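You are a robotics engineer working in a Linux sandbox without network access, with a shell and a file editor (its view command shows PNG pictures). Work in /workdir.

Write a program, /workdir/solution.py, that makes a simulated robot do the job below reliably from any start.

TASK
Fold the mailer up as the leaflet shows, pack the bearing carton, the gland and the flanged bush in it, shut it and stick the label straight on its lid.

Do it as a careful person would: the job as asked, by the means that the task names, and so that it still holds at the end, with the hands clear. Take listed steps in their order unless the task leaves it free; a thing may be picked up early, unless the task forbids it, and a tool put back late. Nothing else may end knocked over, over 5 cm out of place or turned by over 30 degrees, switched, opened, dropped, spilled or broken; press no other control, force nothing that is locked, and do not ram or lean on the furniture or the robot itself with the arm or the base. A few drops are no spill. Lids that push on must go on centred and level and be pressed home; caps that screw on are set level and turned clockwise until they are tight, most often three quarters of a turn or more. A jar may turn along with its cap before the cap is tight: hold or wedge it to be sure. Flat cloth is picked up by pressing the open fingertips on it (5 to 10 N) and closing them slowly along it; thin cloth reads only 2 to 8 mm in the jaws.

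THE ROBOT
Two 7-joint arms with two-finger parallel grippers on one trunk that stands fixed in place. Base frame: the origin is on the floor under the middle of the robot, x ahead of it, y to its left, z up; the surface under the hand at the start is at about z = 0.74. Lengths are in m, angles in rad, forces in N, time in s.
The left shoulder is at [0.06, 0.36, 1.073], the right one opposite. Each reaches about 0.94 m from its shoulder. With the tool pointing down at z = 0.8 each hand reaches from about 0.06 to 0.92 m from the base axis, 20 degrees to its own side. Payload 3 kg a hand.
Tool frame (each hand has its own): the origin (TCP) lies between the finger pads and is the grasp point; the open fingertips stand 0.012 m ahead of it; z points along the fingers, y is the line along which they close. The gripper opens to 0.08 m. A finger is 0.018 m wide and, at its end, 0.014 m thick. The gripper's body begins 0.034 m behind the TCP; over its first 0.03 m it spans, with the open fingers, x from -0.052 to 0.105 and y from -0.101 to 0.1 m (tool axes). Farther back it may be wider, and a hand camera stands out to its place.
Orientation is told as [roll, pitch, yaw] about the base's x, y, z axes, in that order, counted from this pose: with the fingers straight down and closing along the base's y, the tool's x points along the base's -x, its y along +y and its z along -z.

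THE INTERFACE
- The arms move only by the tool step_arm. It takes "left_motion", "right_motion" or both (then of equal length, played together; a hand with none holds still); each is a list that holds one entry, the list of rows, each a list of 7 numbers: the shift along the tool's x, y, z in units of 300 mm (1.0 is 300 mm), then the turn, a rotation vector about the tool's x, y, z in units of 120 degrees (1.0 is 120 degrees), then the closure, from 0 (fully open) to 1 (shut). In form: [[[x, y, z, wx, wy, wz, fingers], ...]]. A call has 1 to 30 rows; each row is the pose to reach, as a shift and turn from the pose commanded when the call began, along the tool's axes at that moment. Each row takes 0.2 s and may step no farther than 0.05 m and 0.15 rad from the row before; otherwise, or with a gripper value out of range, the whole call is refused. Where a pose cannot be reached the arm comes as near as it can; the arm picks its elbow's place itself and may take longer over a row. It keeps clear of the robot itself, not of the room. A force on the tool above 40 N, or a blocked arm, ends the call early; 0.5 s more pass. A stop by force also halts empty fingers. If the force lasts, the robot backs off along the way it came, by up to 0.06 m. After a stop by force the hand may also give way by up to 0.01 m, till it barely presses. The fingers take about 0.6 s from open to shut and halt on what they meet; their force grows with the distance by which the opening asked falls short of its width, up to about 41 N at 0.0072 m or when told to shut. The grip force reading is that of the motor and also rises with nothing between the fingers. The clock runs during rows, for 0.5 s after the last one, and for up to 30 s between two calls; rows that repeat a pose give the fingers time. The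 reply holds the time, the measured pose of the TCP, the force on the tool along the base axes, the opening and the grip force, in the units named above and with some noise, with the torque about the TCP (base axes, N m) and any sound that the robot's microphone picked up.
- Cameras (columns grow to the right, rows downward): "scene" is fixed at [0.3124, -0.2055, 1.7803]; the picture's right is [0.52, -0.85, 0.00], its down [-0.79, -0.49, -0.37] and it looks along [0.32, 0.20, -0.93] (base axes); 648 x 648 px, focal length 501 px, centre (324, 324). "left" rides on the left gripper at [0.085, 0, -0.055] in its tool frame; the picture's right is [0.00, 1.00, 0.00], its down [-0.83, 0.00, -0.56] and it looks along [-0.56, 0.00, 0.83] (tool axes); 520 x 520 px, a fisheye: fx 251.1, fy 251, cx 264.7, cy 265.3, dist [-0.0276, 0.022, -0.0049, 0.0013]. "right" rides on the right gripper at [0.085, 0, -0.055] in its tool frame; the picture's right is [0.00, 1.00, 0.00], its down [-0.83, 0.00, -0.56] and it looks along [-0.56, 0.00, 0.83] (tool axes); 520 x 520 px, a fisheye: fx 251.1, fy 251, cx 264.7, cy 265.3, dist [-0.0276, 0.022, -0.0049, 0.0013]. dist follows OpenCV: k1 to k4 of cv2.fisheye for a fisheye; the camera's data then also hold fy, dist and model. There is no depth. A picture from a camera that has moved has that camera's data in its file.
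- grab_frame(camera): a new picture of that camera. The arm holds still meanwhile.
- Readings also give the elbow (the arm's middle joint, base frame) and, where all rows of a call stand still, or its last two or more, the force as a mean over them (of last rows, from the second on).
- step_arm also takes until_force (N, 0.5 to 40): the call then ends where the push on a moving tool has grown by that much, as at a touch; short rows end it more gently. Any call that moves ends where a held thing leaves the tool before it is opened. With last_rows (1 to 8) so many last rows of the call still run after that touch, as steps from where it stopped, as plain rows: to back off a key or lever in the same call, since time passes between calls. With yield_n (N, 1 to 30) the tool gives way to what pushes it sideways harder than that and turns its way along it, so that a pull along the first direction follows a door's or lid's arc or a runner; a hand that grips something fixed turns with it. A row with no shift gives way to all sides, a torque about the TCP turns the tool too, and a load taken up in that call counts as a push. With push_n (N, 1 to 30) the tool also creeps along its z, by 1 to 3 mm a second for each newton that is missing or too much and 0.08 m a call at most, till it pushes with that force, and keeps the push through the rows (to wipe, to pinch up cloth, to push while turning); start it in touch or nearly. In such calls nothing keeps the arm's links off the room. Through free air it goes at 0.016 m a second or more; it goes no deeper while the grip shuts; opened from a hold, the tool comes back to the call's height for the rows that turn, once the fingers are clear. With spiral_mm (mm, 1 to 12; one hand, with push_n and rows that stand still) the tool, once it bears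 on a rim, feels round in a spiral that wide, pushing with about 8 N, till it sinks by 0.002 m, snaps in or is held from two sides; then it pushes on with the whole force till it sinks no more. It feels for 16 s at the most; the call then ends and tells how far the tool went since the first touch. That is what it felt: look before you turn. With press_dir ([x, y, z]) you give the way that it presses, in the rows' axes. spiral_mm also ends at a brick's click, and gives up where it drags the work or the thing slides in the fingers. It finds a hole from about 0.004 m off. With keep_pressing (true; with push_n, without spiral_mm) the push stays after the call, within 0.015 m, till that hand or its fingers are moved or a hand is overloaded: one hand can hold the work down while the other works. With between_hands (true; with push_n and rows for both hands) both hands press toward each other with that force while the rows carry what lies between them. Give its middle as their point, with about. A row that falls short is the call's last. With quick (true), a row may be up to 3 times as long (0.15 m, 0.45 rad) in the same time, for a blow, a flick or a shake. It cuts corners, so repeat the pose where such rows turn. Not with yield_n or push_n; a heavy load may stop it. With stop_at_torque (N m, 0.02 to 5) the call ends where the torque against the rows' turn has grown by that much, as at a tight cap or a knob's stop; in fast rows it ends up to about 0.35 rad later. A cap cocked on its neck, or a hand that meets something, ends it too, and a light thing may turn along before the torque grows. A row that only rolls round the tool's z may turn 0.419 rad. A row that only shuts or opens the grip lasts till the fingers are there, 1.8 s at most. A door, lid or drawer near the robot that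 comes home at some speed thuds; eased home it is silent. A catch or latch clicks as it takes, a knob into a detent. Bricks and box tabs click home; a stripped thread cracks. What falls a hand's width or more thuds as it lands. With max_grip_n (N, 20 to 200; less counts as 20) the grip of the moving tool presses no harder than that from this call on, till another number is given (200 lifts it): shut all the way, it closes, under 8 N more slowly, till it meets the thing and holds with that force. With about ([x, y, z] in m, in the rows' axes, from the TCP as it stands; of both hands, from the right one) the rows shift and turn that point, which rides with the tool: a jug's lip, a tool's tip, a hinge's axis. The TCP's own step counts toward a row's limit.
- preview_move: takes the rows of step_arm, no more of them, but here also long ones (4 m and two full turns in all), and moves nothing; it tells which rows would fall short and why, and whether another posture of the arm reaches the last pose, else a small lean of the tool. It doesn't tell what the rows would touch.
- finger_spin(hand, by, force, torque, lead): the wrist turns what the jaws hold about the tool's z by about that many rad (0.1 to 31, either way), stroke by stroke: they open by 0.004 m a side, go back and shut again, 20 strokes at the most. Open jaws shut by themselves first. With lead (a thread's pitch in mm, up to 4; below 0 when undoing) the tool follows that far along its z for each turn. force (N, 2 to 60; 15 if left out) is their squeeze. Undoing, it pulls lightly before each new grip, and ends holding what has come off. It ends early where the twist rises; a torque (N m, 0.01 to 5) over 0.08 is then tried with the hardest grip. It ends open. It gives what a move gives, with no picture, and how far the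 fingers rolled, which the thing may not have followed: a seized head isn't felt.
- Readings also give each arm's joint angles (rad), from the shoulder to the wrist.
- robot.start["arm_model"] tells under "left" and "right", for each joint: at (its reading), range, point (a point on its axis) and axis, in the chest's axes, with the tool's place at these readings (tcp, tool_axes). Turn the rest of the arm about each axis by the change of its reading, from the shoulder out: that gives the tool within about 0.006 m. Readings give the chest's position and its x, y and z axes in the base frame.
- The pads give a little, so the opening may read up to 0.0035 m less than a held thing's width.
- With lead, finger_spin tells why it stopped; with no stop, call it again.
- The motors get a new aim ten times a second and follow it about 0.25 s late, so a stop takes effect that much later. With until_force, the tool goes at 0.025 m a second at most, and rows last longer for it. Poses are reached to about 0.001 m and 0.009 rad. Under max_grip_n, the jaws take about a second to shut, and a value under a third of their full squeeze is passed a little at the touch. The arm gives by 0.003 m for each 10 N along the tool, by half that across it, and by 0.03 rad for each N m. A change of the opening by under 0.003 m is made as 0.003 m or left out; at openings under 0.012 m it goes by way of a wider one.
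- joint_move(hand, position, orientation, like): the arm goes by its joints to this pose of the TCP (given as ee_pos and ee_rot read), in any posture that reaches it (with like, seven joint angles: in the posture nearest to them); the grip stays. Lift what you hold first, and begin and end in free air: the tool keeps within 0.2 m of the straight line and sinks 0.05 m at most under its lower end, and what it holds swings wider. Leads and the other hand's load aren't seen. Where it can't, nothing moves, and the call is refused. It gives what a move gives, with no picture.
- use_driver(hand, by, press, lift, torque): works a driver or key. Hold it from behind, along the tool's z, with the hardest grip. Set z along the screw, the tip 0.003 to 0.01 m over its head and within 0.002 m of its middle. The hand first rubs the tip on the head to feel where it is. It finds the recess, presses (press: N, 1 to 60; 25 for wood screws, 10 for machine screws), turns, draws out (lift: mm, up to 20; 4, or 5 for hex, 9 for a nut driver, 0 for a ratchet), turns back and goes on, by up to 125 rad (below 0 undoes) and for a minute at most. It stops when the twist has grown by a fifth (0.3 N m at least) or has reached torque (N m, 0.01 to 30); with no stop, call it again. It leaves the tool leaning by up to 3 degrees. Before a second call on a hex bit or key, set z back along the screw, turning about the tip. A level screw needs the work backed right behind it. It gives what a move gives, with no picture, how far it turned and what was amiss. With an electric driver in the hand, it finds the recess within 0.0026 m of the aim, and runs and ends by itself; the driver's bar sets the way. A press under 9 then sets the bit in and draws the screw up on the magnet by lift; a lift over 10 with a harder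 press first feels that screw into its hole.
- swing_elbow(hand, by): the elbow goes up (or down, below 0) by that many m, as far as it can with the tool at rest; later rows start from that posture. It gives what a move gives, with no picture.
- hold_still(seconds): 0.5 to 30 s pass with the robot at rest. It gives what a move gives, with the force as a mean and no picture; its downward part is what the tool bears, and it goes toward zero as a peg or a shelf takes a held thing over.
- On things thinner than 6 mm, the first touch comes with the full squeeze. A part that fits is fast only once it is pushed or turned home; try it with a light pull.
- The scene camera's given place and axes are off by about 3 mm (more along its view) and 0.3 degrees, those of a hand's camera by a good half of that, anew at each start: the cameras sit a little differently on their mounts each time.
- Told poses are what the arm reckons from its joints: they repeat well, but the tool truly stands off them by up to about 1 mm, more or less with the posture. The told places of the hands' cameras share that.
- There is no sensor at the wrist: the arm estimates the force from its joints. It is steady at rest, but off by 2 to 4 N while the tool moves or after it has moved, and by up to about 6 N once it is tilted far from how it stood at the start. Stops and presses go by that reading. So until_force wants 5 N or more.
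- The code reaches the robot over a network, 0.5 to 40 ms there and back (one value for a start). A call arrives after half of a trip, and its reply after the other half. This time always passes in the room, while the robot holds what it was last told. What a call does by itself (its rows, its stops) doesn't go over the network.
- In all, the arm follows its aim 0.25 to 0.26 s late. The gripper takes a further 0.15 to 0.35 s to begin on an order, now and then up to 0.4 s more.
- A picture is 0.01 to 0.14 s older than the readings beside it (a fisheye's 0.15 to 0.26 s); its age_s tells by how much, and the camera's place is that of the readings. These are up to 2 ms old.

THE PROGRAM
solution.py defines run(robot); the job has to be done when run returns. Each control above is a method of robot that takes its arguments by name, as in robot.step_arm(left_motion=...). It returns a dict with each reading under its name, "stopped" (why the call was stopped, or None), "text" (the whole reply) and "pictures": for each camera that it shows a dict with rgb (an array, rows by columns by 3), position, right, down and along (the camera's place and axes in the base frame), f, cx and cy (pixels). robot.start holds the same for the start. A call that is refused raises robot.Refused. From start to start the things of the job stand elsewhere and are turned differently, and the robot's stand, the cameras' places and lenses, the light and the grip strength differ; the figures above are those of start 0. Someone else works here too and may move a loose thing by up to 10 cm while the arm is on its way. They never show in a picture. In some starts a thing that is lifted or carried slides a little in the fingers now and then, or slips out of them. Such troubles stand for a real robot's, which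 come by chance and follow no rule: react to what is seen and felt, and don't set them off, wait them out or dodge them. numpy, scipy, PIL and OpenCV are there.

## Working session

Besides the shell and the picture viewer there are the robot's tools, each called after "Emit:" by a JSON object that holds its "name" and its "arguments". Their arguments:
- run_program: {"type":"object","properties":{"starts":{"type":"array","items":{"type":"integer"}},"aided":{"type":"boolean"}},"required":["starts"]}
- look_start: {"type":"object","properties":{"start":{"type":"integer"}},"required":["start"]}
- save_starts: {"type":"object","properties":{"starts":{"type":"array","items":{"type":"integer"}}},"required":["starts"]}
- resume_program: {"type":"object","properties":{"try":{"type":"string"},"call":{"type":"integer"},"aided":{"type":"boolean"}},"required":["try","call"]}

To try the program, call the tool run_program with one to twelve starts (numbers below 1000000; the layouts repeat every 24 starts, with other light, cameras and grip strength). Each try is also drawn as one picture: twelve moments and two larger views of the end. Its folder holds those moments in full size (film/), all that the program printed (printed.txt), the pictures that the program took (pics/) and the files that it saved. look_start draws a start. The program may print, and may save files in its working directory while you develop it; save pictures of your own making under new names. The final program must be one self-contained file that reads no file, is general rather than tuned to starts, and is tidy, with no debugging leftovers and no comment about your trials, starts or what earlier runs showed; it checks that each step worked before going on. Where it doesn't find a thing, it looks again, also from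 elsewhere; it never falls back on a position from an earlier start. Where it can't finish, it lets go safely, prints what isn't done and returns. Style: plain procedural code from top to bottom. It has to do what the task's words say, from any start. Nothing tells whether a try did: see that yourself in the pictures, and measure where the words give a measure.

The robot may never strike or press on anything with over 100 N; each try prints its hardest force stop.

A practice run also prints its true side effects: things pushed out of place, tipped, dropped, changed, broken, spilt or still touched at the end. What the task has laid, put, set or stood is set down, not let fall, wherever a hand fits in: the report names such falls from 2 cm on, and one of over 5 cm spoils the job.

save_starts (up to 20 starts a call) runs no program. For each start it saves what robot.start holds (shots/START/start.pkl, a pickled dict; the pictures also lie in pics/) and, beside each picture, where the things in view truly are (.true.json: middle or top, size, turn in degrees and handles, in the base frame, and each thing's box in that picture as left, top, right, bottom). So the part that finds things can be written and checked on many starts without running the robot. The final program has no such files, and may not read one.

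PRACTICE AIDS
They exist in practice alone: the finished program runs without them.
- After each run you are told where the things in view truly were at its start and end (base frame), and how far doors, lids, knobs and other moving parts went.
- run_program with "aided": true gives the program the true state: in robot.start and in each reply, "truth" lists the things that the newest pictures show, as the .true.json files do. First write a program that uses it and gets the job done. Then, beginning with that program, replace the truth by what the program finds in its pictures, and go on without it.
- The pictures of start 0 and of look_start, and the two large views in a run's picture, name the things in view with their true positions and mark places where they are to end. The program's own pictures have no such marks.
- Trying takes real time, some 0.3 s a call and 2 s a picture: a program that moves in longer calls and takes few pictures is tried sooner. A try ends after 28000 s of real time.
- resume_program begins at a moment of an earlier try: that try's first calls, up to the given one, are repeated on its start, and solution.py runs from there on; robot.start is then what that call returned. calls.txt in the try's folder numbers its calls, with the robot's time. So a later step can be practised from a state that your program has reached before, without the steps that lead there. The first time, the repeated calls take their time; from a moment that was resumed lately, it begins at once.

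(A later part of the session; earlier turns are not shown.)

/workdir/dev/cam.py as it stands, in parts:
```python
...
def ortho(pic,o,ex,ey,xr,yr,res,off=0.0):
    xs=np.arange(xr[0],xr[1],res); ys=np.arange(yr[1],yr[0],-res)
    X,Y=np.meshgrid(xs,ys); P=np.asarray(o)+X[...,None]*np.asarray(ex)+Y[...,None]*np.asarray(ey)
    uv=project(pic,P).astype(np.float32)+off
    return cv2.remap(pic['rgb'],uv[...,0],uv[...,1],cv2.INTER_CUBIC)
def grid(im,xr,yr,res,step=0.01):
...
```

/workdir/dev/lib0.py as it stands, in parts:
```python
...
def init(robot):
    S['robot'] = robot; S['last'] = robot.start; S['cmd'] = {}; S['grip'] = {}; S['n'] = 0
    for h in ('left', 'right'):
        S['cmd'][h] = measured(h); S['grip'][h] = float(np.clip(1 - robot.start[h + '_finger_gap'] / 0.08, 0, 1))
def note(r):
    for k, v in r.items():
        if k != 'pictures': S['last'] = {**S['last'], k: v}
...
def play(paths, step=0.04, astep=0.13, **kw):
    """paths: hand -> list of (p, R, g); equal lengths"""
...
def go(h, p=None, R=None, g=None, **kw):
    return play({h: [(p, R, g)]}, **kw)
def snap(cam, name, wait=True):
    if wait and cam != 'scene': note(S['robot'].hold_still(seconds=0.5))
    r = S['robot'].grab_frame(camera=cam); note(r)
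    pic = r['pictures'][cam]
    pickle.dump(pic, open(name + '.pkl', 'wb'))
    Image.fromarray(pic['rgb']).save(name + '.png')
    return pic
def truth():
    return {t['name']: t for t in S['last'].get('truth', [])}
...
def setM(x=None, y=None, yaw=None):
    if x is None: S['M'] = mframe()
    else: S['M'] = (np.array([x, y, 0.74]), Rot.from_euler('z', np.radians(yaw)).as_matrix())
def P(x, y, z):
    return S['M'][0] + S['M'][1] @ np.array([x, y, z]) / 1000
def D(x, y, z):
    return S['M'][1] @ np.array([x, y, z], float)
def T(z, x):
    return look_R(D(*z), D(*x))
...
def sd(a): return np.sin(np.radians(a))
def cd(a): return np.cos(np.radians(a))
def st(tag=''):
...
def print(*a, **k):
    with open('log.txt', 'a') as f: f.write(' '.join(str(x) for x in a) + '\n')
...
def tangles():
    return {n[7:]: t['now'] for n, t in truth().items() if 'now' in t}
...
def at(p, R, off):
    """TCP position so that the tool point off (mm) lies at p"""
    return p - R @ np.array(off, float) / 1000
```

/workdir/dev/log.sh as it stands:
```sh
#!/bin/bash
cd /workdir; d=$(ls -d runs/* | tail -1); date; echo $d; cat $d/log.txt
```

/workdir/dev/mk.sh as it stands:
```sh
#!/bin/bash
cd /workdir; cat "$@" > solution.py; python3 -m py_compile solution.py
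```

```bash
/workdir/dev/log.sh
```

```text
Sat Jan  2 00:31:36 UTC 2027
runs/008_start4
(array([ 0.45098141, -0.08381578,  0.74      ]), array([[-0.02130779,  0.99977296,  0.        ],
       [-0.99977296, -0.02130779, -0.        ],
       [-0.        ,  0.        ,  1.        ]]))
near | L [-0.8, 169.6, 24.8] F[-0.3, -1.5, 1.3] g80.0 | R [24.7, -138.2, 40.2] F[-0.0, 2.2, -1.2] g0.0 | M[-0.1, 0.2, -0.1] z1 t0 |  
Lpress | L [0.4, 170.7, 14.8] F[-2.4, -3.6, 9.9] g80.0 | R [24.8, -138.5, 40.3] F[-0.4, 2.0, -1.1] g0.0 | M[0.2, 0.5, -0.0] z2 t0 |  
side low | L [0.2, 170.6, 14.7] F[-2.0, -0.5, 9.5] g80.0 | R [24.8, -131.8, 12.4] F[0.0, -2.3, -0.6] g0.0 | M[-0.0, 0.7, -0.0] z2 t0 |  
lift tilt0 | L [-0.2, 172.1, 14.6] F[-0.7, 2.3, 8.0] g80.0 | R [25.3, -129.3, 30.9] F[2.7, -5.7, -0.9] g0.0 | M[0.4, 2.6, 0.2] z9 t5 | bw=3 lid=2 
wait | L [-0.2, 172.1, 14.6] F[-0.9, 2.4, 7.7] g80.0 | R [25.4, -129.3, 31.0] F[2.5, -5.5, -1.1] g0.0 | M[0.4, 2.6, 0.2] z9 t5 | bw=3 lid=2 
side low | L [0.3, 170.4, 14.7] F[-0.3, 1.6, 7.1] g80.0 | R [24.9, -132.0, 12.2] F[0.9, -2.4, 0.4] g0.0 | M[0.1, 0.6, 0.0] z2 t0 |  
lift tilt30 | L [0.3, 170.2, 14.7] F[-0.4, 1.4, 7.3] g80.0 | R [24.7, -131.3, 26.6] F[1.5, 2.7, -1.6] g0.0 | M[0.3, 0.5, 0.1] z2 t0 |  
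wait | L [0.3, 170.2, 14.7] F[-0.7, 1.0, 7.5] g80.0 | R [24.6, -131.6, 26.4] F[1.6, 2.9, -1.2] g0.0 | M[0.3, 0.5, 0.1] z2 t0 |  
pad low | L [0.4, 170.1, 14.7] F[-2.0, -0.0, 7.6] g80.0 | R [25.2, -84.3, 16.4] F[-0.2, -3.1, 1.2] g80.0 | M[0.2, 0.6, 0.0] z2 t0 |  
lift tilt0 | L [-0.0, 170.8, 14.7] F[-2.1, 1.8, 7.9] g80.0 | R [25.0, -81.4, 35.8] F[0.5, -4.4, -2.2] g80.0 | M[-0.1, 2.6, 0.0] z9 t5 | bw=3 fw=1 lid=2 
wait | L [-0.0, 170.8, 14.7] F[-1.5, 2.7, 7.1] g80.0 | R [25.0, -81.4, 35.8] F[0.2, -4.3, -2.1] g80.0 | M[-0.0, 2.6, 0.0] z9 t5 | bw=3 fw=1 lid=2 
pad low | L [0.4, 168.8, 14.8] F[-2.6, 1.3, 7.0] g80.0 | R [24.9, -84.6, 16.0] F[1.7, -1.4, -0.1] g80.0 | M[0.0, 0.3, 0.0] z2 t0 |  
lift tilt25 | L [0.0, 169.5, 14.6] F[-1.2, 3.9, 6.6] g80.0 | R [25.0, -91.9, 51.5] F[2.3, -4.2, -2.6] g80.0 | M[0.0, 2.4, 0.1] z10 t5 | bw=3 fw=1 lid=2 
wait | L [0.1, 169.4, 14.6] F[-1.4, 3.9, 6.7] g80.0 | R [24.8, -91.8, 51.2] F[2.7, -4.7, -2.3] g80.0 | M[0.0, 2.4, 0.1] z10 t5 | bw=3 fw=1 lid=2 
```

```bash
cd /workdir; cat > dev/e2.py <<'E'
def run(robot):
    init(robot); setM()
    RL=T([0.25,0,-1],[-1,0,0]); RR=T([0,0,-1],[0,-1,0])
    play({'left':[(P(-135,0,120),RL,0)],'right':[(P(100,-138,160),RR,1),(P(25,-138,120),RR,1)][1:]})
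    play({'left':[(P(-135,0,25),RL,0)],'right':[(P(25,-138,40),RR,1)]}); st('near')
    go('left',P(-135,0,8),step=0.004); st('Lpress')
    snap('right','a0'); snap('scene','s0')
    setM()
    def pose(y,z,t=0):
        R=T([0,sd(t),-cd(t)],[0,-1,0]); return (at(P(25,y,z),R,[-8.8,0,12]),R,1)
    play({'right':[pose(-130,30)]}); play({'right':[pose(-130,0)]},step=0.008)
    play({'right':[pose(-123.5+3,0)]},step=0.002); st(' low')
    arc=lambda th: pose(-59-(61.5-th/20)*cd(th)-1.5*sd(th),(62.5-th/20)*sd(th))
    for a,b in ((0,15),(15,30),(30,45),(45,60)):
        play({'right':[arc(th) for th in np.arange(a+3,b+1,3)]},step=0.01); st('th%d'%b)
    for y,z in ((-75,50),(-60.5,50)):
        play({'right':[pose(y,z)]},step=0.005); st('y%d'%y)
    play({'right':[pose(-125,50)]},step=0.005); st('back'); note(robot.hold_still(seconds=3)); st('wait')
    for th in (110,130,150):
        play({'right':[pose(-125,50),pose(-125,30),pose(-100,30)]+[pose(-59-50*cd(a)-1.5*sd(a),1.5+50*sd(a)-1.5*cd(a),0) for a in range(50,th+1,10)]},step=0.008); st('over %d'%th)
        note(robot.hold_still(seconds=1)); st('held')
        play({'right':[pose(-59-55*cd(a)-1.5*sd(a),1.5+55*sd(a)-1.5*cd(a),0) for a in range(th,50,-10)]+[pose(-125,50)]},step=0.008); st('back'); note(robot.hold_still(seconds=3)); st('wait')
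    note(robot.hold_still(seconds=20)); st('wait20')
    snap('right','a1'); snap('scene','s1')
E
dev/mk.sh dev/lib0.py dev/e2.py
```

```text
(no output)
```

Emit:
{"name": "run_program", "arguments": {"starts": [4], "aided": true}}

```text
start 4: the program ran to its end; ended at 93 s after 33 calls; force stops 0; side effects: sp box left side is still touched; picture: runs/009_start4/film.png
truly, at the start (base frame, m): mailer middle [0.451, -0.084, 0.741], turned -91.0 degrees; bearing carton middle [0.571, 0.138, 0.748], turned 106.0 degrees; mailer inside top [0.455, -0.084, 0.743], turned -91.0 degrees; gland middle [0.397, 0.25, 0.748], turned 152.0 degrees; flanged bush middle [0.311, 0.153, 0.749], turned 173.0 degrees; label middle [0.534, -0.365, 0.815], turned -95.0 degrees; mailer right inner wall middle [0.447, -0.286, 0.741], turned to 0.0 degrees (shut 90.0, open 0.0); mailer right wall top middle [0.447, -0.25, 0.741], turned to 0.0 degrees (shut 90.0, open 0.0); label feeder middle [0.576, -0.369, 0.777], turned -95.0 degrees; mailer right outer wall middle [0.448, -0.215, 0.741], turned to -0.0 degrees (shut 90.0, open 0.0); mailer right back ear middle [0.539, -0.207, 0.741], turned to 0.0 degrees (shut 90.0, open 0.0); mailer left lid wing middle [0.636, 0.023, 0.741], turned to 0.0 degrees (shut 90.0, open 0.0); mailer left back ear middle [0.544, 0.036, 0.741], turned to 0.0 degrees (shut 90.0, open 0.0); mailer left inner wall middle [0.456, 0.118, 0.741], turned to 0.0 degrees (shut 90.0, open 0.0); mailer right front ear middle [0.358, -0.203, 0.741], turned to -0.0 degrees (shut 90.0, open 0.0); mailer left wall top middle [0.455, 0.083, 0.741], turned to 0.0 degrees (shut 90.0, open 0.0)
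truly, at the end (base frame, m): mailer middle [0.453, -0.084, 0.741], turned -91.0 degrees; bearing carton middle [0.571, 0.138, 0.748], turned 106.0 degrees; mailer inside top [0.457, -0.084, 0.743], turned -91.0 degrees; gland middle [0.397, 0.25, 0.748], turned 152.0 degrees; flanged bush middle [0.311, 0.153, 0.749], turned 173.0 degrees; label middle [0.534, -0.365, 0.815], turned -95.0 degrees; mailer left outer wall middle [0.455, 0.047, 0.741], turned to -0.0 degrees (shut 90.0, open 0.0); mailer left wall top middle [0.456, 0.083, 0.741], turned to 0.2 degrees (shut 90.0, open 0.0); mailer left inner wall middle [0.456, 0.118, 0.742], turned to -0.0 degrees (shut 90.0, open 0.0); mailer front wall middle [0.362, -0.083, 0.742], turned to 1.1 degrees (shut 90.0, open 0.0); mailer left front ear middle [0.365, 0.039, 0.742], turned to 0.5 degrees (shut 90.0, open 0.0); mailer left back ear middle [0.545, 0.036, 0.742], turned to 0.7 degrees (shut 90.0, open 0.0); mailer right front ear middle [0.361, -0.204, 0.742], turned to -0.0 degrees (shut 90.0, open 0.0); mailer back wall middle [0.545, -0.086, 0.741], turned to -0.0 degrees (shut 90.0, open 0.0); mailer right outer wall middle [0.451, -0.215, 0.742], turned to 0.0 degrees (shut 90.0, open 0.0); mailer left lid wing middle [0.637, 0.024, 0.742], turned to 0.6 degrees (shut 90.0, open 0.0)
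truly, parts that move: mailer right inner wall turns from 90 (shut) to 0 (open) degrees: 0 at the start, 0 to 0 on the way, 0 at the end; mailer right wall top turns from 90 (shut) to 0 (open) degrees: 0 at the start, 0 to 0 on the way, -0 at the end; mailer right outer wall turns from 90 (shut) to 0 (open) degrees: -0 at the start, -0 to -0 on the way, 0 at the end; mailer right back ear turns from 90 (shut) to 0 (open) degrees: 0 at the start, 0 to 0 on the way, 0 at the end; mailer left lid wing turns from 90 (shut) to 0 (open) degrees: 0 at the start, 0 to 0.6 on the way, 0.6 at the end; mailer left back ear turns from 90 (shut) to 0 (open) degrees: 0 at the start, 0 to 0.7 on the way, 0.7 at the end; mailer left inner wall turns from 90 (shut) to 0 (open) degrees: 0 at the start, 0 to 0 on the way, -0 at the end; mailer right front ear turns from 90 (shut) to 0 (open) degrees: -0 at the start, -0 to -0 on the way, -0 at the end
```

```bash
/workdir/dev/log.sh
```

```text
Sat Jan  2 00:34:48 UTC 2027
runs/009_start4
near | L [-134.8, 0.2, 25.4] F[-2.9, -2.6, 1.2] g80.0 | R [24.8, -137.7, 40.2] F[-0.2, 1.9, 0.9] g0.0 | M[-0.1, 0.1, -0.1] z1 t0 |  
  off left [0.2 0.4 8. ] 0.004 []
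Lpress | L [-135.5, 0.2, 16.0] F[-3.8, -6.4, 23.0] g79.8 | R [24.7, -137.9, 40.6] F[-0.3, 2.8, -0.5] g0.0 | M[-0.1, 0.1, -0.1] z1 t0 |  
 low | L [-135.1, 0.5, 16.4] F[-4.5, -4.0, 22.6] g79.8 | R [24.5, -130.9, 12.1] F[1.1, -4.3, 0.8] g0.0 | M[0.1, 1.8, 0.4] z1 t0 |  
th15 | L [-135.0, 0.7, 16.4] F[-4.5, -3.6, 22.6] g79.8 | R [25.3, -126.9, 28.0] F[0.9, 3.0, -3.4] g0.0 | M[0.2, 2.3, 0.5] z2 t0 | fw=1 lbe=1 llw=1 
th30 | L [-135.0, 0.7, 16.4] F[-4.2, -3.0, 21.7] g79.8 | R [24.9, -121.0, 42.8] F[2.8, -0.5, -1.5] g0.0 | M[0.2, 2.3, 0.5] z2 t0 | fw=1 lbe=1 llw=1 
th45 | L [-134.9, 0.7, 16.4] F[-3.8, -3.6, 22.6] g79.8 | R [25.2, -110.6, 55.2] F[1.5, 0.6, -1.0] g0.0 | M[0.2, 2.3, 0.5] z2 t0 | fw=1 lbe=1 llw=1 
th60 | L [-134.9, 0.7, 16.4] F[-4.0, -3.6, 22.4] g79.8 | R [24.6, -98.8, 63.8] F[1.6, 0.7, -0.1] g0.0 | M[0.2, 2.2, 0.5] z2 t0 | fw=1 lbe=1 llw=1 
y-75 | L [-134.9, 0.7, 16.4] F[-4.2, -3.8, 22.8] g79.8 | R [24.5, -84.1, 62.2] F[2.2, 2.8, 0.8] g0.0 | M[0.2, 2.2, 0.5] z2 t0 | fw=1 lbe=1 
y-60 | L [-134.9, 0.7, 16.4] F[-4.0, -3.5, 22.6] g79.8 | R [25.4, -69.5, 62.3] F[-0.1, 2.2, 0.2] g0.0 | M[0.2, 2.2, 0.5] z2 t0 | fw=1 lbe=1 
back | L [-134.9, 0.7, 16.4] F[-4.2, -3.7, 22.6] g79.8 | R [24.4, -134.3, 62.6] F[1.1, 3.9, -0.1] g0.0 | M[0.2, 2.1, 0.5] z2 t0 | fw=1 lbe=1 llw=1 
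wait | L [-134.9, 0.7, 16.4] F[-4.2, -3.8, 22.2] g79.8 | R [24.5, -134.2, 62.5] F[1.4, 3.9, 0.3] g0.0 | M[0.2, 2.1, 0.5] z2 t0 | fw=1 lbe=1 llw=1 
over 110 | L [-134.9, 0.7, 16.4] F[-4.0, -3.6, 22.7] g79.8 | R [24.9, -53.0, 61.6] F[0.3, 0.7, -0.2] g0.0 | M[0.2, 2.2, 0.5] z2 t0 | fw=1 lbe=1 
held | L [-134.9, 0.7, 16.4] F[-3.9, -3.5, 22.3] g79.8 | R [24.8, -53.0, 61.7] F[0.4, 0.9, -0.2] g0.0 | M[0.2, 2.2, 0.5] z2 t0 | fw=1 lbe=1 
back | L [-134.9, 0.7, 16.4] F[-3.8, -3.1, 22.1] g79.8 | R [25.0, -133.9, 62.0] F[2.5, 5.6, -0.5] g0.0 | M[0.2, 2.1, 0.5] z1 t0 | fw=1 lbe=1 llw=1 
wait | L [-134.9, 0.7, 16.4] F[-4.1, -3.2, 22.1] g79.8 | R [24.9, -134.1, 62.1] F[1.3, 5.0, -0.4] g0.0 | M[0.2, 2.1, 0.5] z1 t0 | fw=1 lbe=1 llw=1 
over 130 | L [-134.9, 0.7, 16.4] F[-4.0, -3.3, 22.5] g79.8 | R [24.6, -37.3, 53.2] F[1.7, -0.7, -0.3] g0.0 | M[0.2, 2.2, 0.5] z1 t0 | fw=1 lbe=1 
held | L [-134.9, 0.7, 16.4] F[-3.9, -3.1, 22.1] g79.8 | R [24.7, -37.4, 53.4] F[1.7, -0.6, -0.1] g0.0 | M[0.2, 2.2, 0.5] z1 t0 | fw=1 lbe=1 
back | L [-134.8, 0.8, 16.4] F[-3.7, -2.8, 21.5] g79.8 | R [25.4, -133.9, 62.5] F[-0.6, 4.3, -0.2] g0.0 | M[0.3, 2.1, 0.5] z1 t0 | fw=1 lbe=1 llw=1 
wait | L [-134.8, 0.8, 16.4] F[-4.0, -3.1, 22.2] g79.8 | R [25.4, -133.7, 62.4] F[-0.6, 4.3, -0.5] g0.0 | M[0.3, 2.1, 0.5] z1 t0 | fw=1 lbe=1 llw=1 
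over 150 | L [-134.8, 0.8, 16.4] F[-4.1, -2.9, 22.0] g79.8 | R [24.8, -26.0, 40.2] F[-0.9, 1.5, -1.6] g0.0 | M[0.3, 2.1, 0.5] z1 t0 | fw=1 lbe=1 
held | L [-134.8, 0.8, 16.4] F[-3.9, -3.3, 22.1] g79.8 | R [24.9, -25.9, 40.4] F[-0.8, 1.5, -1.6] g0.0 | M[0.3, 2.1, 0.5] z1 t0 | fw=1 lbe=1 
back | L [-134.8, 0.8, 16.4] F[-3.3, -3.3, 22.4] g79.8 | R [25.4, -134.8, 62.7] F[0.8, 3.1, -1.7] g0.0 | M[0.3, 2.0, 0.4] z1 t0 | fw=1 lbe=1 llw=1 
wait | L [-134.8, 0.8, 16.4] F[-3.9, -3.1, 22.3] g79.8 | R [25.5, -134.3, 62.6] F[-0.2, 2.9, -1.5] g0.0 | M[0.3, 2.0, 0.4] z1 t0 | fw=1 lbe=1 llw=1 
wait20 | L [-134.7, 0.8, 16.4] F[-3.7, -2.9, 22.0] g80.0 | R [25.5, -134.3, 62.6] F[-0.4, 3.1, -1.5] g0.0 | M[0.3, 2.0, 0.4] z1 t0 | fw=1 lbe=1 llw=1 
```

```bash
cd /workdir; cat > dev/e2.py <<'E'
def run(robot):
    init(robot); setM()
    RL=T([0,0,-1],[0,-1,0])
    def pose(y,z,t):
        R=T([0,sd(t),-cd(t)],[1,0,0]); return (at(P(25,y,z),R,[0,40*np.sign((R.T@D(0,-1,0))[1]),12]),R,0)
    play({'left':[(P(-150,170,160),RL,0),(P(0,170,120),RL,0),(P(0,170,25),RL,0)],'right':[(P(100,-90,160),pose(0,0,4.5)[1],0),pose(-130,80,4.5),pose(-130,30,4.5)]})
    go('left',P(0,170,10),step=0.004); st('Lpress')
    snap('right','a0'); snap('scene','s0')
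    setM()
    play({'right':[pose(-130,1.3,4.5)]},step=0.008)
    play({'right':[pose(-121.5,1.3,4.5)]},step=0.002); st(' low')
    f=lambda h: pose(-121.5+0.2*h+0.002*h*h,1.3+h,4.5+min(50,max(0,h-3)*1.3))
    for a,b in ((0,20),(20,40),(40,60)):
        play({'right':[f(h) for h in np.arange(a+2,b+1,2)]},step=0.01); st('h%d'%b)
        if truth()['mailer']['tilt']<2: return
    snap('right','a1')
    for y,z in ((-92,55),(-82,50)):
        play({'right':[pose(y,z,54.5)]},step=0.003); st('in')
    snap('right','a2'); snap('left','l2')
E
dev/mk.sh dev/lib0.py dev/e2.py
```

```text
(no output)
```

Emit:
{"name": "run_program", "arguments": {"starts": [4], "aided": true}}

```text
start 4: the program ran to its end; ended at 13 s after 9 calls; force stops 0; side effects: sp box lid is still touched; picture: runs/010_start4/film.png
truly, at the start (base frame, m): mailer middle [0.451, -0.084, 0.741], turned -91.0 degrees; bearing carton middle [0.571, 0.138, 0.748], turned 106.0 degrees; mailer inside top [0.455, -0.084, 0.743], turned -91.0 degrees; gland middle [0.397, 0.25, 0.748], turned 152.0 degrees; flanged bush middle [0.311, 0.153, 0.749], turned 173.0 degrees; label middle [0.534, -0.365, 0.815], turned -95.0 degrees; mailer right inner wall middle [0.447, -0.286, 0.741], turned to 0.0 degrees (shut 90.0, open 0.0); mailer right wall top middle [0.447, -0.25, 0.741], turned to 0.0 degrees (shut 90.0, open 0.0); label feeder middle [0.576, -0.369, 0.777], turned -95.0 degrees; mailer right outer wall middle [0.448, -0.215, 0.741], turned to -0.0 degrees (shut 90.0, open 0.0); mailer right back ear middle [0.539, -0.207, 0.741], turned to 0.0 degrees (shut 90.0, open 0.0); mailer left lid wing middle [0.636, 0.023, 0.741], turned to 0.0 degrees (shut 90.0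, open 0.0); mailer left back ear middle [0.544, 0.036, 0.741], turned to 0.0 degrees (shut 90.0, open 0.0); mailer left inner wall middle [0.456, 0.118, 0.741], turned to 0.0 degrees (shut 90.0, open 0.0); mailer right front ear middle [0.358, -0.203, 0.741], turned to -0.0 degrees (shut 90.0, open 0.0); mailer left wall top middle [0.455, 0.083, 0.741], turned to 0.0 degrees (shut 90.0, open 0.0)
truly, at the end (base frame, m): mailer middle [0.452, -0.085, 0.742], turned -91.0 degrees; bearing carton middle [0.571, 0.138, 0.748], turned 106.0 degrees; mailer inside top [0.456, -0.085, 0.743], turned -91.0 degrees; gland middle [0.397, 0.25, 0.748], turned 152.0 degrees; flanged bush middle [0.311, 0.153, 0.749], turned 173.0 degrees; label middle [0.534, -0.365, 0.815], turned -95.0 degrees; mailer lid middle [0.634, -0.088, 0.741], turned to 0.0 degrees (shut 90.0, open 0.0); mailer front wall middle [0.361, -0.083, 0.742], turned to -0.0 degrees (shut 90.0, open 0.0); mailer back wall middle [0.544, -0.086, 0.742], turned to -0.0 degrees (shut 90.0, open 0.0); mailer tuck flap middle [0.72, -0.09, 0.741], turned to 0.0 degrees (shut 90.0, open 0.0); mailer right front ear middle [0.36, -0.204, 0.742], turned to 0.0 degrees (shut 90.0, open 0.0); mailer right lid wing middle [0.632, -0.199, 0.742], turned to 0.0 degrees (shut 90.0, open 0.0); mailer left lid wing middle [0.637, 0.023, 0.741], turned to 0.0 degrees (shut 90.0, open 0.0); mailer right back ear middle [0.54, -0.208, 0.742], turned to 0.0 degrees (shut 90.0, open 0.0); mailer left back ear middle [0.545, 0.035, 0.742], turned to 0.0 degrees (shut 90.0, open 0.0); mailer right outer wall middle [0.45, -0.216, 0.742], turned to -0.0 degrees (shut 90.0, open 0.0)
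truly, parts that move: mailer right inner wall turns from 90 (shut) to 0 (open) degrees: 0 at the start, 0 to 0 on the way, 0 at the end; mailer right wall top turns from 90 (shut) to 0 (open) degrees: 0 at the start, 0 to 0 on the way, 0 at the end; mailer right outer wall turns from 90 (shut) to 0 (open) degrees: -0 at the start, -0 to -0 on the way, -0 at the end; mailer right back ear turns from 90 (shut) to 0 (open) degrees: 0 at the start, 0 to 0 on the way, 0 at the end; mailer left lid wing turns from 90 (shut) to 0 (open) degrees: 0 at the start, 0 to 0 on the way, 0 at the end; mailer left back ear turns from 90 (shut) to 0 (open) degrees: 0 at the start, 0 to 0 on the way, 0 at the end; mailer left inner wall turns from 90 (shut) to 0 (open) degrees: 0 at the start, 0 to 0 on the way, 0 at the end; mailer right front ear turns from 90 (shut) to 0 (open) degrees: -0 at the start, -0 to -0 on the way, 0 at the end
```

```bash
/workdir/dev/log.sh
```

```text
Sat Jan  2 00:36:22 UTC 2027
runs/010_start4
  off left [ 0.6 -0.3  4.3] 0.002 []
Lpress | L [0.2, 170.6, 14.3] F[-3.4, -5.8, 11.2] g80.0 | R [25.0, -91.5, 45.1] F[-0.2, 1.6, 0.7] g80.0 | M[0.2, 0.3, -0.0] z2 t0 |  
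 low | L [0.1, 170.8, 14.4] F[-2.4, -3.6, 10.3] g80.0 | R [25.0, -83.9, 16.7] F[0.4, -2.7, 0.5] g80.0 | M[0.1, 0.7, 0.1] z2 t0 |  
h20 | L [0.3, 171.0, 14.8] F[-2.2, -0.7, 9.5] g80.0 | R [24.7, -86.4, 50.3] F[2.0, 1.1, -1.6] g80.0 | M[0.6, 1.1, 0.2] z2 t0 |  
```

```bash
cd /workdir; cat > dev/e2.py <<'E'
def run(robot):
    init(robot); setM()
    RL=T([0,0,-1],[0,-1,0])
    def pose(face,y,z,t):
        if face=='side':
            R=T([0,sd(t),-cd(t)],[0,-1,0]); return (at(P(25,y,z+1.5),R,[-8.8,0,10.5]),R,1)
        t+=2.5
        R=T([0,sd(t),-cd(t)],[1,0,0]); return (at(P(25,y,z+2.0),R,[0,40*np.sign((R.T@D(0,-1,0))[1]),10.5]),R,0)
    play({'left':[(P(-150,170,160),RL,0),(P(0,170,120),RL,0),(P(0,170,25),RL,0)],'right':[(P(100,-90,160),RL,0),pose('side',-130,80,0),pose('side',-130,30,0)]})
    snap('right','a0'); snap('scene','s0')
    for face,z0,pre,adv,tilt,hold in (('side',-0.7,2,0.35,0,11),('side',-0.7,2,0.35,0,12.5),('side',-0.7,2,0.35,35,11),('side',-0.7,2,0.15,0,11),('pad',-0.7,2,0.35,0,11),('pad',-0.7,2,0.35,0,12.5),('pad',-0.7,2,0.35,35,11),('pad',-0.7,2,0.15,35,11)):
        setM(); print(face,z0,pre,adv,tilt,hold)
        play({'right':[pose(face,-130,30,0)]});
        play({'right':[pose(face,-129,8,0),pose(face,-128,z0,0),pose(face,-126,z0,0)],'left':[(P(0,170,18),RL,0),(P(0,170,hold),RL,0),(P(0,170,hold),RL,0)]},step=0.008)
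        play({'right':[pose(face,-123.5+pre,z0,0)]},step=0.002); st(' low')
        play({'right':[pose(face,-123.5+pre+adv*h,z0+h,tilt*max(0,h-6)/24) for h in np.arange(3,31,3)]},step=0.01); st(' lift')
        play({'right':[pose(face,-140,30,0)]}); go('left',P(0,170,20))
E
dev/mk.sh dev/lib0.py dev/e2.py
```

```text
(no output)
```

Emit:
{"name": "run_program", "arguments": {"starts": [4], "aided": true}}

```text
start 4: the program ran to its end; ended at 72 s after 53 calls; force stops 0; side effects: none; picture: runs/011_start4/film.png
truly, at the start (base frame, m): mailer middle [0.451, -0.084, 0.741], turned -91.0 degrees; bearing carton middle [0.571, 0.138, 0.748], turned 106.0 degrees; mailer inside top [0.455, -0.084, 0.743], turned -91.0 degrees; gland middle [0.397, 0.25, 0.748], turned 152.0 degrees; flanged bush middle [0.311, 0.153, 0.749], turned 173.0 degrees; label middle [0.534, -0.365, 0.815], turned -95.0 degrees; mailer right inner wall middle [0.447, -0.286, 0.741], turned to 0.0 degrees (shut 90.0, open 0.0); mailer right wall top middle [0.447, -0.25, 0.741], turned to 0.0 degrees (shut 90.0, open 0.0); label feeder middle [0.576, -0.369, 0.777], turned -95.0 degrees; mailer right outer wall middle [0.448, -0.215, 0.741], turned to -0.0 degrees (shut 90.0, open 0.0); mailer right back ear middle [0.539, -0.207, 0.741], turned to 0.0 degrees (shut 90.0, open 0.0); mailer left lid wing middle [0.636, 0.023, 0.741], turned to 0.0 degrees (shut 90.0, open 0.0); mailer left back ear middle [0.544, 0.036, 0.741], turned to 0.0 degrees (shut 90.0, open 0.0); mailer left inner wall middle [0.456, 0.118, 0.741], turned to 0.0 degrees (shut 90.0, open 0.0); mailer right front ear middle [0.358, -0.203, 0.741], turned to -0.0 degrees (shut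 90.0, open 0.0); mailer left wall top middle [0.455, 0.083, 0.741], turned to 0.0 degrees (shut 90.0, open 0.0)
truly, at the end (base frame, m): mailer middle [0.474, -0.087, 0.742], turned -90.0 degrees; bearing carton middle [0.571, 0.138, 0.748], turned 106.0 degrees; mailer inside top [0.478, -0.087, 0.743], turned -90.0 degrees; gland middle [0.397, 0.25, 0.748], turned 152.0 degrees; flanged bush middle [0.311, 0.153, 0.749], turned 173.0 degrees; label middle [0.534, -0.365, 0.815], turned -95.0 degrees; mailer lid middle [0.656, -0.085, 0.742], turned to 0.2 degrees (shut 90.0, open 0.0); mailer front wall middle [0.383, -0.087, 0.742], turned to 0.8 degrees (shut 90.0, open 0.0); mailer back wall middle [0.566, -0.086, 0.742], turned to -0.3 degrees (shut 90.0, open 0.0); mailer tuck flap middle [0.742, -0.085, 0.742], turned to 0.3 degrees (shut 90.0, open 0.0); mailer right front ear middle [0.385, -0.209, 0.742], turned to -0.0 degrees (shut 90.0, open 0.0); mailer right lid wing middle [0.657, -0.197, 0.742], turned to 0.0 degrees (shut 90.0, open 0.0); mailer left lid wing middle [0.655, 0.026, 0.742], turned to 0.0 degrees (shut 90.0, open 0.0); mailer right back ear middle [0.565, -0.207, 0.742], turned to 0.0 degrees (shut 90.0, open 0.0); mailer left back ear middle [0.563, 0.035, 0.742], turned to 0.0 degrees (shut 90.0, open 0.0); mailer right outer wall middle [0.475, -0.218, 0.742], turned to 0.0 degrees (shut 90.0, open 0.0)
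truly, parts that move: mailer right inner wall turns from 90 (shut) to 0 (open) degrees: 0 at the start, 0 to 0 on the way, 0 at the end; mailer right wall top turns from 90 (shut) to 0 (open) degrees: 0 at the start, 0 to 0 on the way, 0 at the end; mailer right outer wall turns from 90 (shut) to 0 (open) degrees: -0 at the start, -0 to 0.1 on the way, 0 at the end; mailer right back ear turns from 90 (shut) to 0 (open) degrees: 0 at the start, 0 to 0 on the way, 0 at the end; mailer left lid wing turns from 90 (shut) to 0 (open) degrees: 0 at the start, 0 to 0 on the way, 0 at the end; mailer left back ear turns from 90 (shut) to 0 (open) degrees: 0 at the start, 0 to 0 on the way, 0 at the end; mailer left inner wall turns from 90 (shut) to 0 (open) degrees: 0 at the start, 0 to 0 on the way, 0 at the end; mailer right front ear turns from 90 (shut) to 0 (open) degrees: -0 at the start, -0 to -0 on the way, -0 at the end
```

```bash
/workdir/dev/log.sh | grep -v '  off'
```

```text
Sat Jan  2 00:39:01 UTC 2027
runs/011_start4
side -0.7 2 0.35 0 11
 low | L [-0.8, 171.8, 14.8] F[-0.8, -1.5, 5.7] g80.0 | R [25.5, -131.3, 11.9] F[-0.0, -3.1, 0.8] g0.0 | M[0.2, 1.1, 0.1] z2 t0 |  
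 lift | L [-0.9, 171.8, 14.8] F[-2.0, -0.3, 5.2] g80.0 | R [24.9, -120.3, 41.1] F[1.1, 3.5, -2.0] g0.0 | M[0.5, 2.5, 0.4] z2 t0 |  
side -0.7 2 0.35 0 12.5
 low | L [-0.6, 171.3, 14.8] F[0.1, 0.1, 7.6] g80.0 | R [25.0, -131.6, 12.2] F[1.2, -1.1, 1.9] g0.0 | M[0.5, 1.1, 0.0] z2 t0 |  
 lift | L [-0.8, 171.5, 14.8] F[-0.4, -0.7, 6.3] g80.0 | R [24.7, -120.3, 41.9] F[2.0, 0.6, -0.7] g0.0 | M[0.5, 2.2, 0.2] z2 t0 |  
side -0.7 2 0.35 35 11
 low | L [-0.2, 170.9, 14.7] F[-3.1, -2.8, 9.7] g80.0 | R [25.1, -131.6, 11.9] F[2.7, -3.9, 3.1] g0.0 | M[0.4, 1.1, -0.0] z2 t0 |  
 lift | L [-0.5, 171.8, 14.8] F[-2.3, -1.2, 8.4] g80.0 | R [24.9, -124.8, 34.8] F[0.7, 1.9, 0.4] g0.0 | M[0.8, 2.5, 0.3] z2 t0 |  
side -0.7 2 0.15 0 11
 low | L [0.0, 171.6, 14.7] F[-1.5, -0.5, 7.7] g80.0 | R [24.9, -131.3, 12.1] F[1.1, -1.9, -0.1] g0.0 | M[0.3, 1.3, 0.0] z2 t0 |  
 lift | L [-0.1, 172.1, 14.7] F[-0.6, 0.5, 5.3] g80.0 | R [25.6, -125.7, 41.4] F[-1.2, 0.9, -0.5] g0.0 | M[0.9, 2.1, 0.3] z2 t0 |  
pad -0.7 2 0.35 0 11
 low | L [0.5, 171.3, 14.7] F[-1.0, -0.5, 6.7] g80.0 | R [25.4, -83.4, 14.1] F[0.8, -2.1, -0.2] g80.0 | M[0.5, 0.9, 0.0] z2 t0 |  
 lift | L [0.2, 172.0, 15.0] F[-2.3, 2.8, 6.7] g80.0 | R [24.9, -71.3, 43.4] F[2.5, 1.2, -1.1] g80.0 | M[0.7, 5.8, 0.3] z2 t0 |  
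pad -0.7 2 0.35 0 12.5
 low | L [-0.2, 171.4, 14.8] F[-0.8, -1.6, 5.2] g80.0 | R [25.3, -82.9, 14.1] F[0.6, -2.7, 0.7] g80.0 | M[0.1, 1.4, 0.1] z2 t0 |  
 lift | L [-0.4, 171.5, 14.8] F[-2.0, -2.2, 4.5] g80.0 | R [24.9, -71.5, 44.2] F[0.5, 1.7, -1.5] g80.0 | M[0.1, 4.7, 0.2] z2 t0 |  
pad -0.7 2 0.35 35 11
 low | L [0.1, 171.2, 14.8] F[-1.2, -1.1, 6.7] g80.0 | R [25.2, -83.2, 14.1] F[1.2, -2.2, 2.9] g80.0 | M[0.3, 1.1, 0.1] z2 t0 |  
 lift | L [-0.4, 172.3, 14.8] F[0.5, 2.0, 6.6] g80.0 | R [24.8, -90.0, 64.1] F[-0.8, -5.4, -1.0] g80.0 | M[-0.3, 7.6, 0.1] z13 t8 | bw=4 fw=2 lid=3 
pad -0.7 2 0.15 35 11
 low | L [0.3, 171.5, 14.7] F[-1.5, -0.3, 6.6] g80.0 | R [25.1, -83.4, 14.2] F[-0.2, -3.4, -0.4] g80.0 | M[0.2, 0.9, -0.0] z2 t0 | fw=1 
 lift | L [0.2, 172.4, 14.8] F[-1.5, 2.0, 6.2] g80.0 | R [24.7, -92.1, 64.2] F[-0.3, 2.4, -0.4] g80.0 | M[-0.3, 3.1, -0.1] z16 t9 | bw=4 fw=1 lid=4 
```

```bash
cd /workdir; cat > dev/e2.py <<'E'
def run(robot):
    init(robot); setM()
    RL=T([0.3,0,-1],[-1,0,0])
    def pose(y,z,t,g=0):
        R=T([0,sd(t),-cd(t)],[1,0,0]); return (at(P(25,y,z),R,[0,40*(1-g)*np.sign((R.T@D(0,-1,0))[1]),10.5]),R,g)
    play({'left':[(P(-115,0,120),RL,0),(P(-115,0,25),RL,0)],'right':[pose(-130,100,2.5),pose(-130,30,2.5)]})
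    snap('right','a0'); snap('scene','s0')
    for k in range(3):
        setM()
        play({'right':[pose(-129,8,2.5),pose(-128,1.3,2.5),pose(-126,1.3,2.5)],'left':[(P(-115,0,20),RL,0),(P(-115,0,10),RL,0),(P(-115,0,10),RL,0)]},step=0.008)
        play({'right':[pose(-120,1.3,2.5)]},step=0.002); st(' low')
        path=[(-120,1.3,2.5),(-119.5,3.5,9),(-119,5.5,16),(-118,7.5,23),(-117,9.5,30),(-115,12,35),(-112,15,38),(-108,18,40),(-103,22,42),(-97,26,42)]
        play({'right':[pose(*q) for q in path[1:]]},step=0.01); st(' lift')
        if tangles().get('front wall',0)>10: break
        play({'right':[pose(-140,30,2.5)]}); go('left',P(-115,0,22))
    else: return
    snap('right','a1')
    play({'right':[pose(-90,31,38),pose(-83,36,32)]},step=0.005); st('60')
    play({'right':[pose(-110,36,32)]},step=0.005); st('back')
    def arc(a,r=45): return pose(-59-r*cd(a)-1.5*sd(a),1.5+r*sd(a)-1.5*cd(a),max(-20,min(38,85-a)))
    for th in (90,120,150):
        play({'right':[arc(a) for a in range(50,th+1,10)]},step=0.008); st('over %d'%th)
        play({'right':[arc(a) for a in range(th,39,-10)]},step=0.008); st('back')
    note(robot.hold_still(seconds=10)); st('wait10')
    snap('right','a2'); snap('scene','s1')
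E
dev/mk.sh dev/lib0.py dev/e2.py
```

```text
(no output)
```

Emit:
{"name": "run_program", "arguments": {"starts": [4], "aided": true}}

```text
start 4: the program ran to its end; ended at 29 s after 19 calls; force stops 0; side effects: none; picture: runs/012_start4/film.png
truly, at the start (base frame, m): mailer middle [0.451, -0.084, 0.741], turned -91.0 degrees; bearing carton middle [0.571, 0.138, 0.748], turned 106.0 degrees; mailer inside top [0.455, -0.084, 0.743], turned -91.0 degrees; gland middle [0.397, 0.25, 0.748], turned 152.0 degrees; flanged bush middle [0.311, 0.153, 0.749], turned 173.0 degrees; label middle [0.534, -0.365, 0.815], turned -95.0 degrees; mailer right inner wall middle [0.447, -0.286, 0.741], turned to 0.0 degrees (shut 90.0, open 0.0); mailer right wall top middle [0.447, -0.25, 0.741], turned to 0.0 degrees (shut 90.0, open 0.0); label feeder middle [0.576, -0.369, 0.777], turned -95.0 degrees; mailer right outer wall middle [0.448, -0.215, 0.741], turned to -0.0 degrees (shut 90.0, open 0.0); mailer right back ear middle [0.539, -0.207, 0.741], turned to 0.0 degrees (shut 90.0, open 0.0); mailer left lid wing middle [0.636, 0.023, 0.741], turned to 0.0 degrees (shut 90.0, open 0.0); mailer left back ear middle [0.544, 0.036, 0.741], turned to 0.0 degrees (shut 90.0, open 0.0); mailer left inner wall middle [0.456, 0.118, 0.741], turned to 0.0 degrees (shut 90.0, open 0.0); mailer right front ear middle [0.358, -0.203, 0.741], turned to -0.0 degrees (shut 90.0, open 0.0); mailer left wall top middle [0.455, 0.083, 0.741], turned to 0.0 degrees (shut 90.0, open 0.0)
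truly, at the end (base frame, m): mailer middle [0.457, -0.084, 0.742], turned -90.0 degrees; bearing carton middle [0.571, 0.138, 0.748], turned 106.0 degrees; mailer inside top [0.461, -0.084, 0.743], turned -90.0 degrees; gland middle [0.397, 0.25, 0.748], turned 152.0 degrees; label middle [0.534, -0.365, 0.815], turned -95.0 degrees; mailer left outer wall middle [0.457, 0.047, 0.741], turned to -0.0 degrees (shut 90.0, open 0.0); mailer front wall middle [0.366, -0.084, 0.742], turned to 1.3 degrees (shut 90.0, open 0.0); mailer left wall top middle [0.457, 0.083, 0.742], turned to 0.1 degrees (shut 90.0, open 0.0); mailer left inner wall middle [0.457, 0.118, 0.742], turned to -0.0 degrees (shut 90.0, open 0.0); mailer left front ear middle [0.367, 0.037, 0.742], turned to 0.3 degrees (shut 90.0, open 0.0); mailer left back ear middle [0.547, 0.038, 0.742], turned to 0.5 degrees (shut 90.0, open 0.0); mailer right front ear middle [0.367, -0.205, 0.742], turned to -0.0 degrees (shut 90.0, open 0.0); mailer back wall middle [0.548, -0.084, 0.741], turned to 0.0 degrees (shut 90.0, open 0.0); mailer right outer wall middle [0.457, -0.215, 0.742], turned to 0.0 degrees (shut 90.0, open 0.0); mailer right wall top middle [0.457, -0.251, 0.742], turned to -0.0 degrees (shut 90.0, open 0.0); mailer left lid wing middle [0.639, 0.027, 0.742], turned to 0.4 degrees (shut 90.0, open 0.0)
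truly, parts that move: mailer right inner wall turns from 90 (shut) to 0 (open) degrees: 0 at the start, 0 to 0 on the way, 0 at the end; mailer right wall top turns from 90 (shut) to 0 (open) degrees: 0 at the start, 0 to 0 on the way, -0 at the end; mailer right outer wall turns from 90 (shut) to 0 (open) degrees: -0 at the start, -0 to -0 on the way, 0 at the end; mailer right back ear turns from 90 (shut) to 0 (open) degrees: 0 at the start, 0 to 0 on the way, 0 at the end; mailer left lid wing turns from 90 (shut) to 0 (open) degrees: 0 at the start, 0 to 0.4 on the way, 0.4 at the end; mailer left back ear turns from 90 (shut) to 0 (open) degrees: 0 at the start, 0 to 0.5 on the way, 0.5 at the end; mailer left inner wall turns from 90 (shut) to 0 (open) degrees: 0 at the start, 0 to 0 on the way, -0 at the end; mailer right front ear turns from 90 (shut) to 0 (open) degrees: -0 at the start, -0 to -0 on the way, -0 at the end
```

```bash
/workdir/dev/log.sh | grep -v '  off'
```

```text
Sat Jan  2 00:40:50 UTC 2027
runs/012_start4
 low | L [-114.7, 0.5, 16.8] F[-3.5, -4.9, 19.2] g80.0 | R [25.4, -83.1, 14.1] F[-1.5, -3.7, 0.2] g80.0 | M[0.2, 1.0, 0.2] z2 t0 |  
 lift | L [-115.0, 1.3, 16.5] F[-2.7, -3.9, 18.6] g80.0 | R [24.8, -74.4, 60.7] F[1.7, 0.2, -2.7] g80.0 | M[0.2, 2.1, 0.4] z2 t0 | fw=1 
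 low | L [-115.3, 0.6, 16.7] F[-2.6, -4.4, 18.0] g80.0 | R [25.1, -82.6, 13.9] F[0.3, -3.4, -1.6] g80.0 | M[0.2, 1.4, 0.2] z2 t0 | fw=1 
 lift | L [-114.8, 1.5, 16.5] F[-1.2, -3.6, 17.9] g80.0 | R [25.6, -75.0, 61.0] F[1.2, 1.9, -0.6] g80.0 | M[0.2, 2.4, 0.4] z2 t0 | fw=1 
 low | L [-114.9, 0.9, 16.8] F[-4.1, -5.6, 19.7] g80.0 | R [24.6, -83.4, 13.8] F[2.7, -7.9, 5.0] g80.0 | M[-0.1, 0.4, 0.1] z2 t0 | fw=1 
 lift | L [-114.7, 1.9, 16.7] F[-2.1, -3.3, 16.7] g80.0 | R [25.2, -74.5, 60.5] F[1.1, 0.4, -1.6] g80.0 | M[0.2, 2.4, 0.6] z1 t0 | fw=1 
```

```bash
cd /workdir/dev; python3 - <<'E'
from cam import *
from PIL import Image
ims=[]
for s in [4,0,9,1,5,23]:
    d=pickle.load(open(f'../shots/{s}/start.pkl','rb'))
    xr=(-0.75,0.75);yr=(0.0,1.1)
    ims.append(grid(ortho(d['pictures']['scene'],[0,0,0.74],[0,-1,0],[1,0,0],xr,yr,0.0025),xr,yr,0.0025,0.02*5/1)[:440,:600])
Image.fromarray(np.vstack([np.hstack(ims[:3]),np.hstack(ims[3:])])).save('a.png')
E
cd ..; cat > dev/e2.py <<'E'
def run(robot):
    init(robot); setM()
    RL=T([0.3,0,-1],[-1,0,0])
    def pose(y,z,t,g=0):
        R=T([0,sd(t),-cd(t)],[1,0,0]); return (at(P(25,y,z),R,[0,40*(1-g)*np.sign((R.T@D(0,-1,0))[1]),10.5]),R,g)
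    play({'left':[(P(-115,0,120),RL,0),(P(-115,0,25),RL,0)],'right':[pose(-130,100,2.5),pose(-130,30,2.5)]})
    snap('right','a0'); snap('scene','s0')
    setM()
    play({'right':[pose(-129,8,2.5),pose(-128,1.3,2.5),pose(-126,1.3,2.5)],'left':[(P(-115,0,20),RL,0),(P(-115,0,7),RL,0),(P(-115,0,7),RL,0)]},step=0.008); st('down')
    play({'right':[pose(-118,1.3,2.5)]},step=0.002); st(' low')
    path=[(-118,2.5,4),(-118,3.5,7),(-118,4.5,10),(-118,5.5,14),(-117.5,7.5,21),(-117,9.5,28),(-115,12,35),(-112,15,38),(-108,18,40),(-103,22,42),(-97,26,42)]
    for i,q in enumerate(path):
        play({'right':[pose(*q)]},step=0.01); st(str(q)+' %.1f'%tangles().get('front wall',0))
        if i in (0,3): snap('right','b%d'%i,False)
E
dev/mk.sh dev/lib0.py dev/e2.py
```

```text
(no output)
```

Emit:
{"name": "run_program", "arguments": {"starts": [4], "aided": true}}

```text
start 4: the program ran to its end; ended at 17 s after 19 calls; force stops 0; side effects: sp box left side is still touched; picture: runs/013_start4/film.png
truly, at the start (base frame, m): mailer middle [0.451, -0.084, 0.741], turned -91.0 degrees; bearing carton middle [0.571, 0.138, 0.748], turned 106.0 degrees; mailer inside top [0.455, -0.084, 0.743], turned -91.0 degrees; gland middle [0.397, 0.25, 0.748], turned 152.0 degrees; flanged bush middle [0.311, 0.153, 0.749], turned 173.0 degrees; label middle [0.534, -0.365, 0.815], turned -95.0 degrees; mailer right inner wall middle [0.447, -0.286, 0.741], turned to 0.0 degrees (shut 90.0, open 0.0); mailer right wall top middle [0.447, -0.25, 0.741], turned to 0.0 degrees (shut 90.0, open 0.0); label feeder middle [0.576, -0.369, 0.777], turned -95.0 degrees; mailer right outer wall middle [0.448, -0.215, 0.741], turned to -0.0 degrees (shut 90.0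, open 0.0); mailer right back ear middle [0.539, -0.207, 0.741], turned to 0.0 degrees (shut 90.0, open 0.0); mailer left lid wing middle [0.636, 0.023, 0.741], turned to 0.0 degrees (shut 90.0, open 0.0); mailer left back ear middle [0.544, 0.036, 0.741], turned to 0.0 degrees (shut 90.0, open 0.0); mailer left inner wall middle [0.456, 0.118, 0.741], turned to 0.0 degrees (shut 90.0, open 0.0); mailer right front ear middle [0.358, -0.203, 0.741], turned to -0.0 degrees (shut 90.0, open 0.0); mailer left wall top middle [0.455, 0.083, 0.741], turned to 0.0 degrees (shut 90.0, open 0.0)
truly, at the end (base frame, m): mailer middle [0.455, -0.084, 0.742], turned -91.0 degrees; bearing carton middle [0.571, 0.138, 0.748], turned 106.0 degrees; mailer inside top [0.459, -0.084, 0.743], turned -91.0 degrees; gland middle [0.397, 0.25, 0.748], turned 152.0 degrees; label middle [0.534, -0.365, 0.815], turned -95.0 degrees; mailer left outer wall middle [0.456, 0.047, 0.741], turned to -0.0 degrees (shut 90.0, open 0.0); mailer left wall top middle [0.456, 0.083, 0.741], turned to 0.1 degrees (shut 90.0, open 0.0); mailer front wall middle [0.363, -0.083, 0.742], turned to 0.1 degrees (shut 90.0, open 0.0); mailer left inner wall middle [0.457, 0.118, 0.742], turned to -0.0 degrees (shut 90.0, open 0.0); mailer left front ear middle [0.366, 0.038, 0.742], turned to 0.0 degrees (shut 90.0, open 0.0); mailer left back ear middle [0.546, 0.036, 0.742], turned to 0.1 degrees (shut 90.0, open 0.0); mailer right front ear middle [0.363, -0.204, 0.742], turned to -0.0 degrees (shut 90.0, open 0.0); mailer right outer wall middle [0.453, -0.215, 0.742], turned to -0.0 degrees (shut 90.0, open 0.0); mailer back wall middle [0.546, -0.085, 0.742], turned to -0.0 degrees (shut 90.0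, open 0.0); mailer right wall top middle [0.453, -0.251, 0.742], turned to -0.0 degrees (shut 90.0, open 0.0); mailer left lid wing middle [0.638, 0.025, 0.742], turned to 0.1 degrees (shut 90.0, open 0.0)
truly, parts that move: mailer right inner wall turns from 90 (shut) to 0 (open) degrees: 0 at the start, 0 to 0 on the way, 0 at the end; mailer right wall top turns from 90 (shut) to 0 (open) degrees: 0 at the start, 0 to 0 on the way, -0 at the end; mailer right outer wall turns from 90 (shut) to 0 (open) degrees: -0 at the start, -0 to -0 on the way, -0 at the end; mailer right back ear turns from 90 (shut) to 0 (open) degrees: 0 at the start, 0 to 0 on the way, 0 at the end; mailer left lid wing turns from 90 (shut) to 0 (open) degrees: 0 at the start, 0 to 0.1 on the way, 0.1 at the end; mailer left back ear turns from 90 (shut) to 0 (open) degrees: 0 at the start, 0 to 0.1 on the way, 0.1 at the end; mailer left inner wall turns from 90 (shut) to 0 (open) degrees: 0 at the start, 0 to 0 on the way, -0 at the end; mailer right front ear turns from 90 (shut) to 0 (open) degrees: -0 at the start, -0 to -0 on the way, -0 at the end
```

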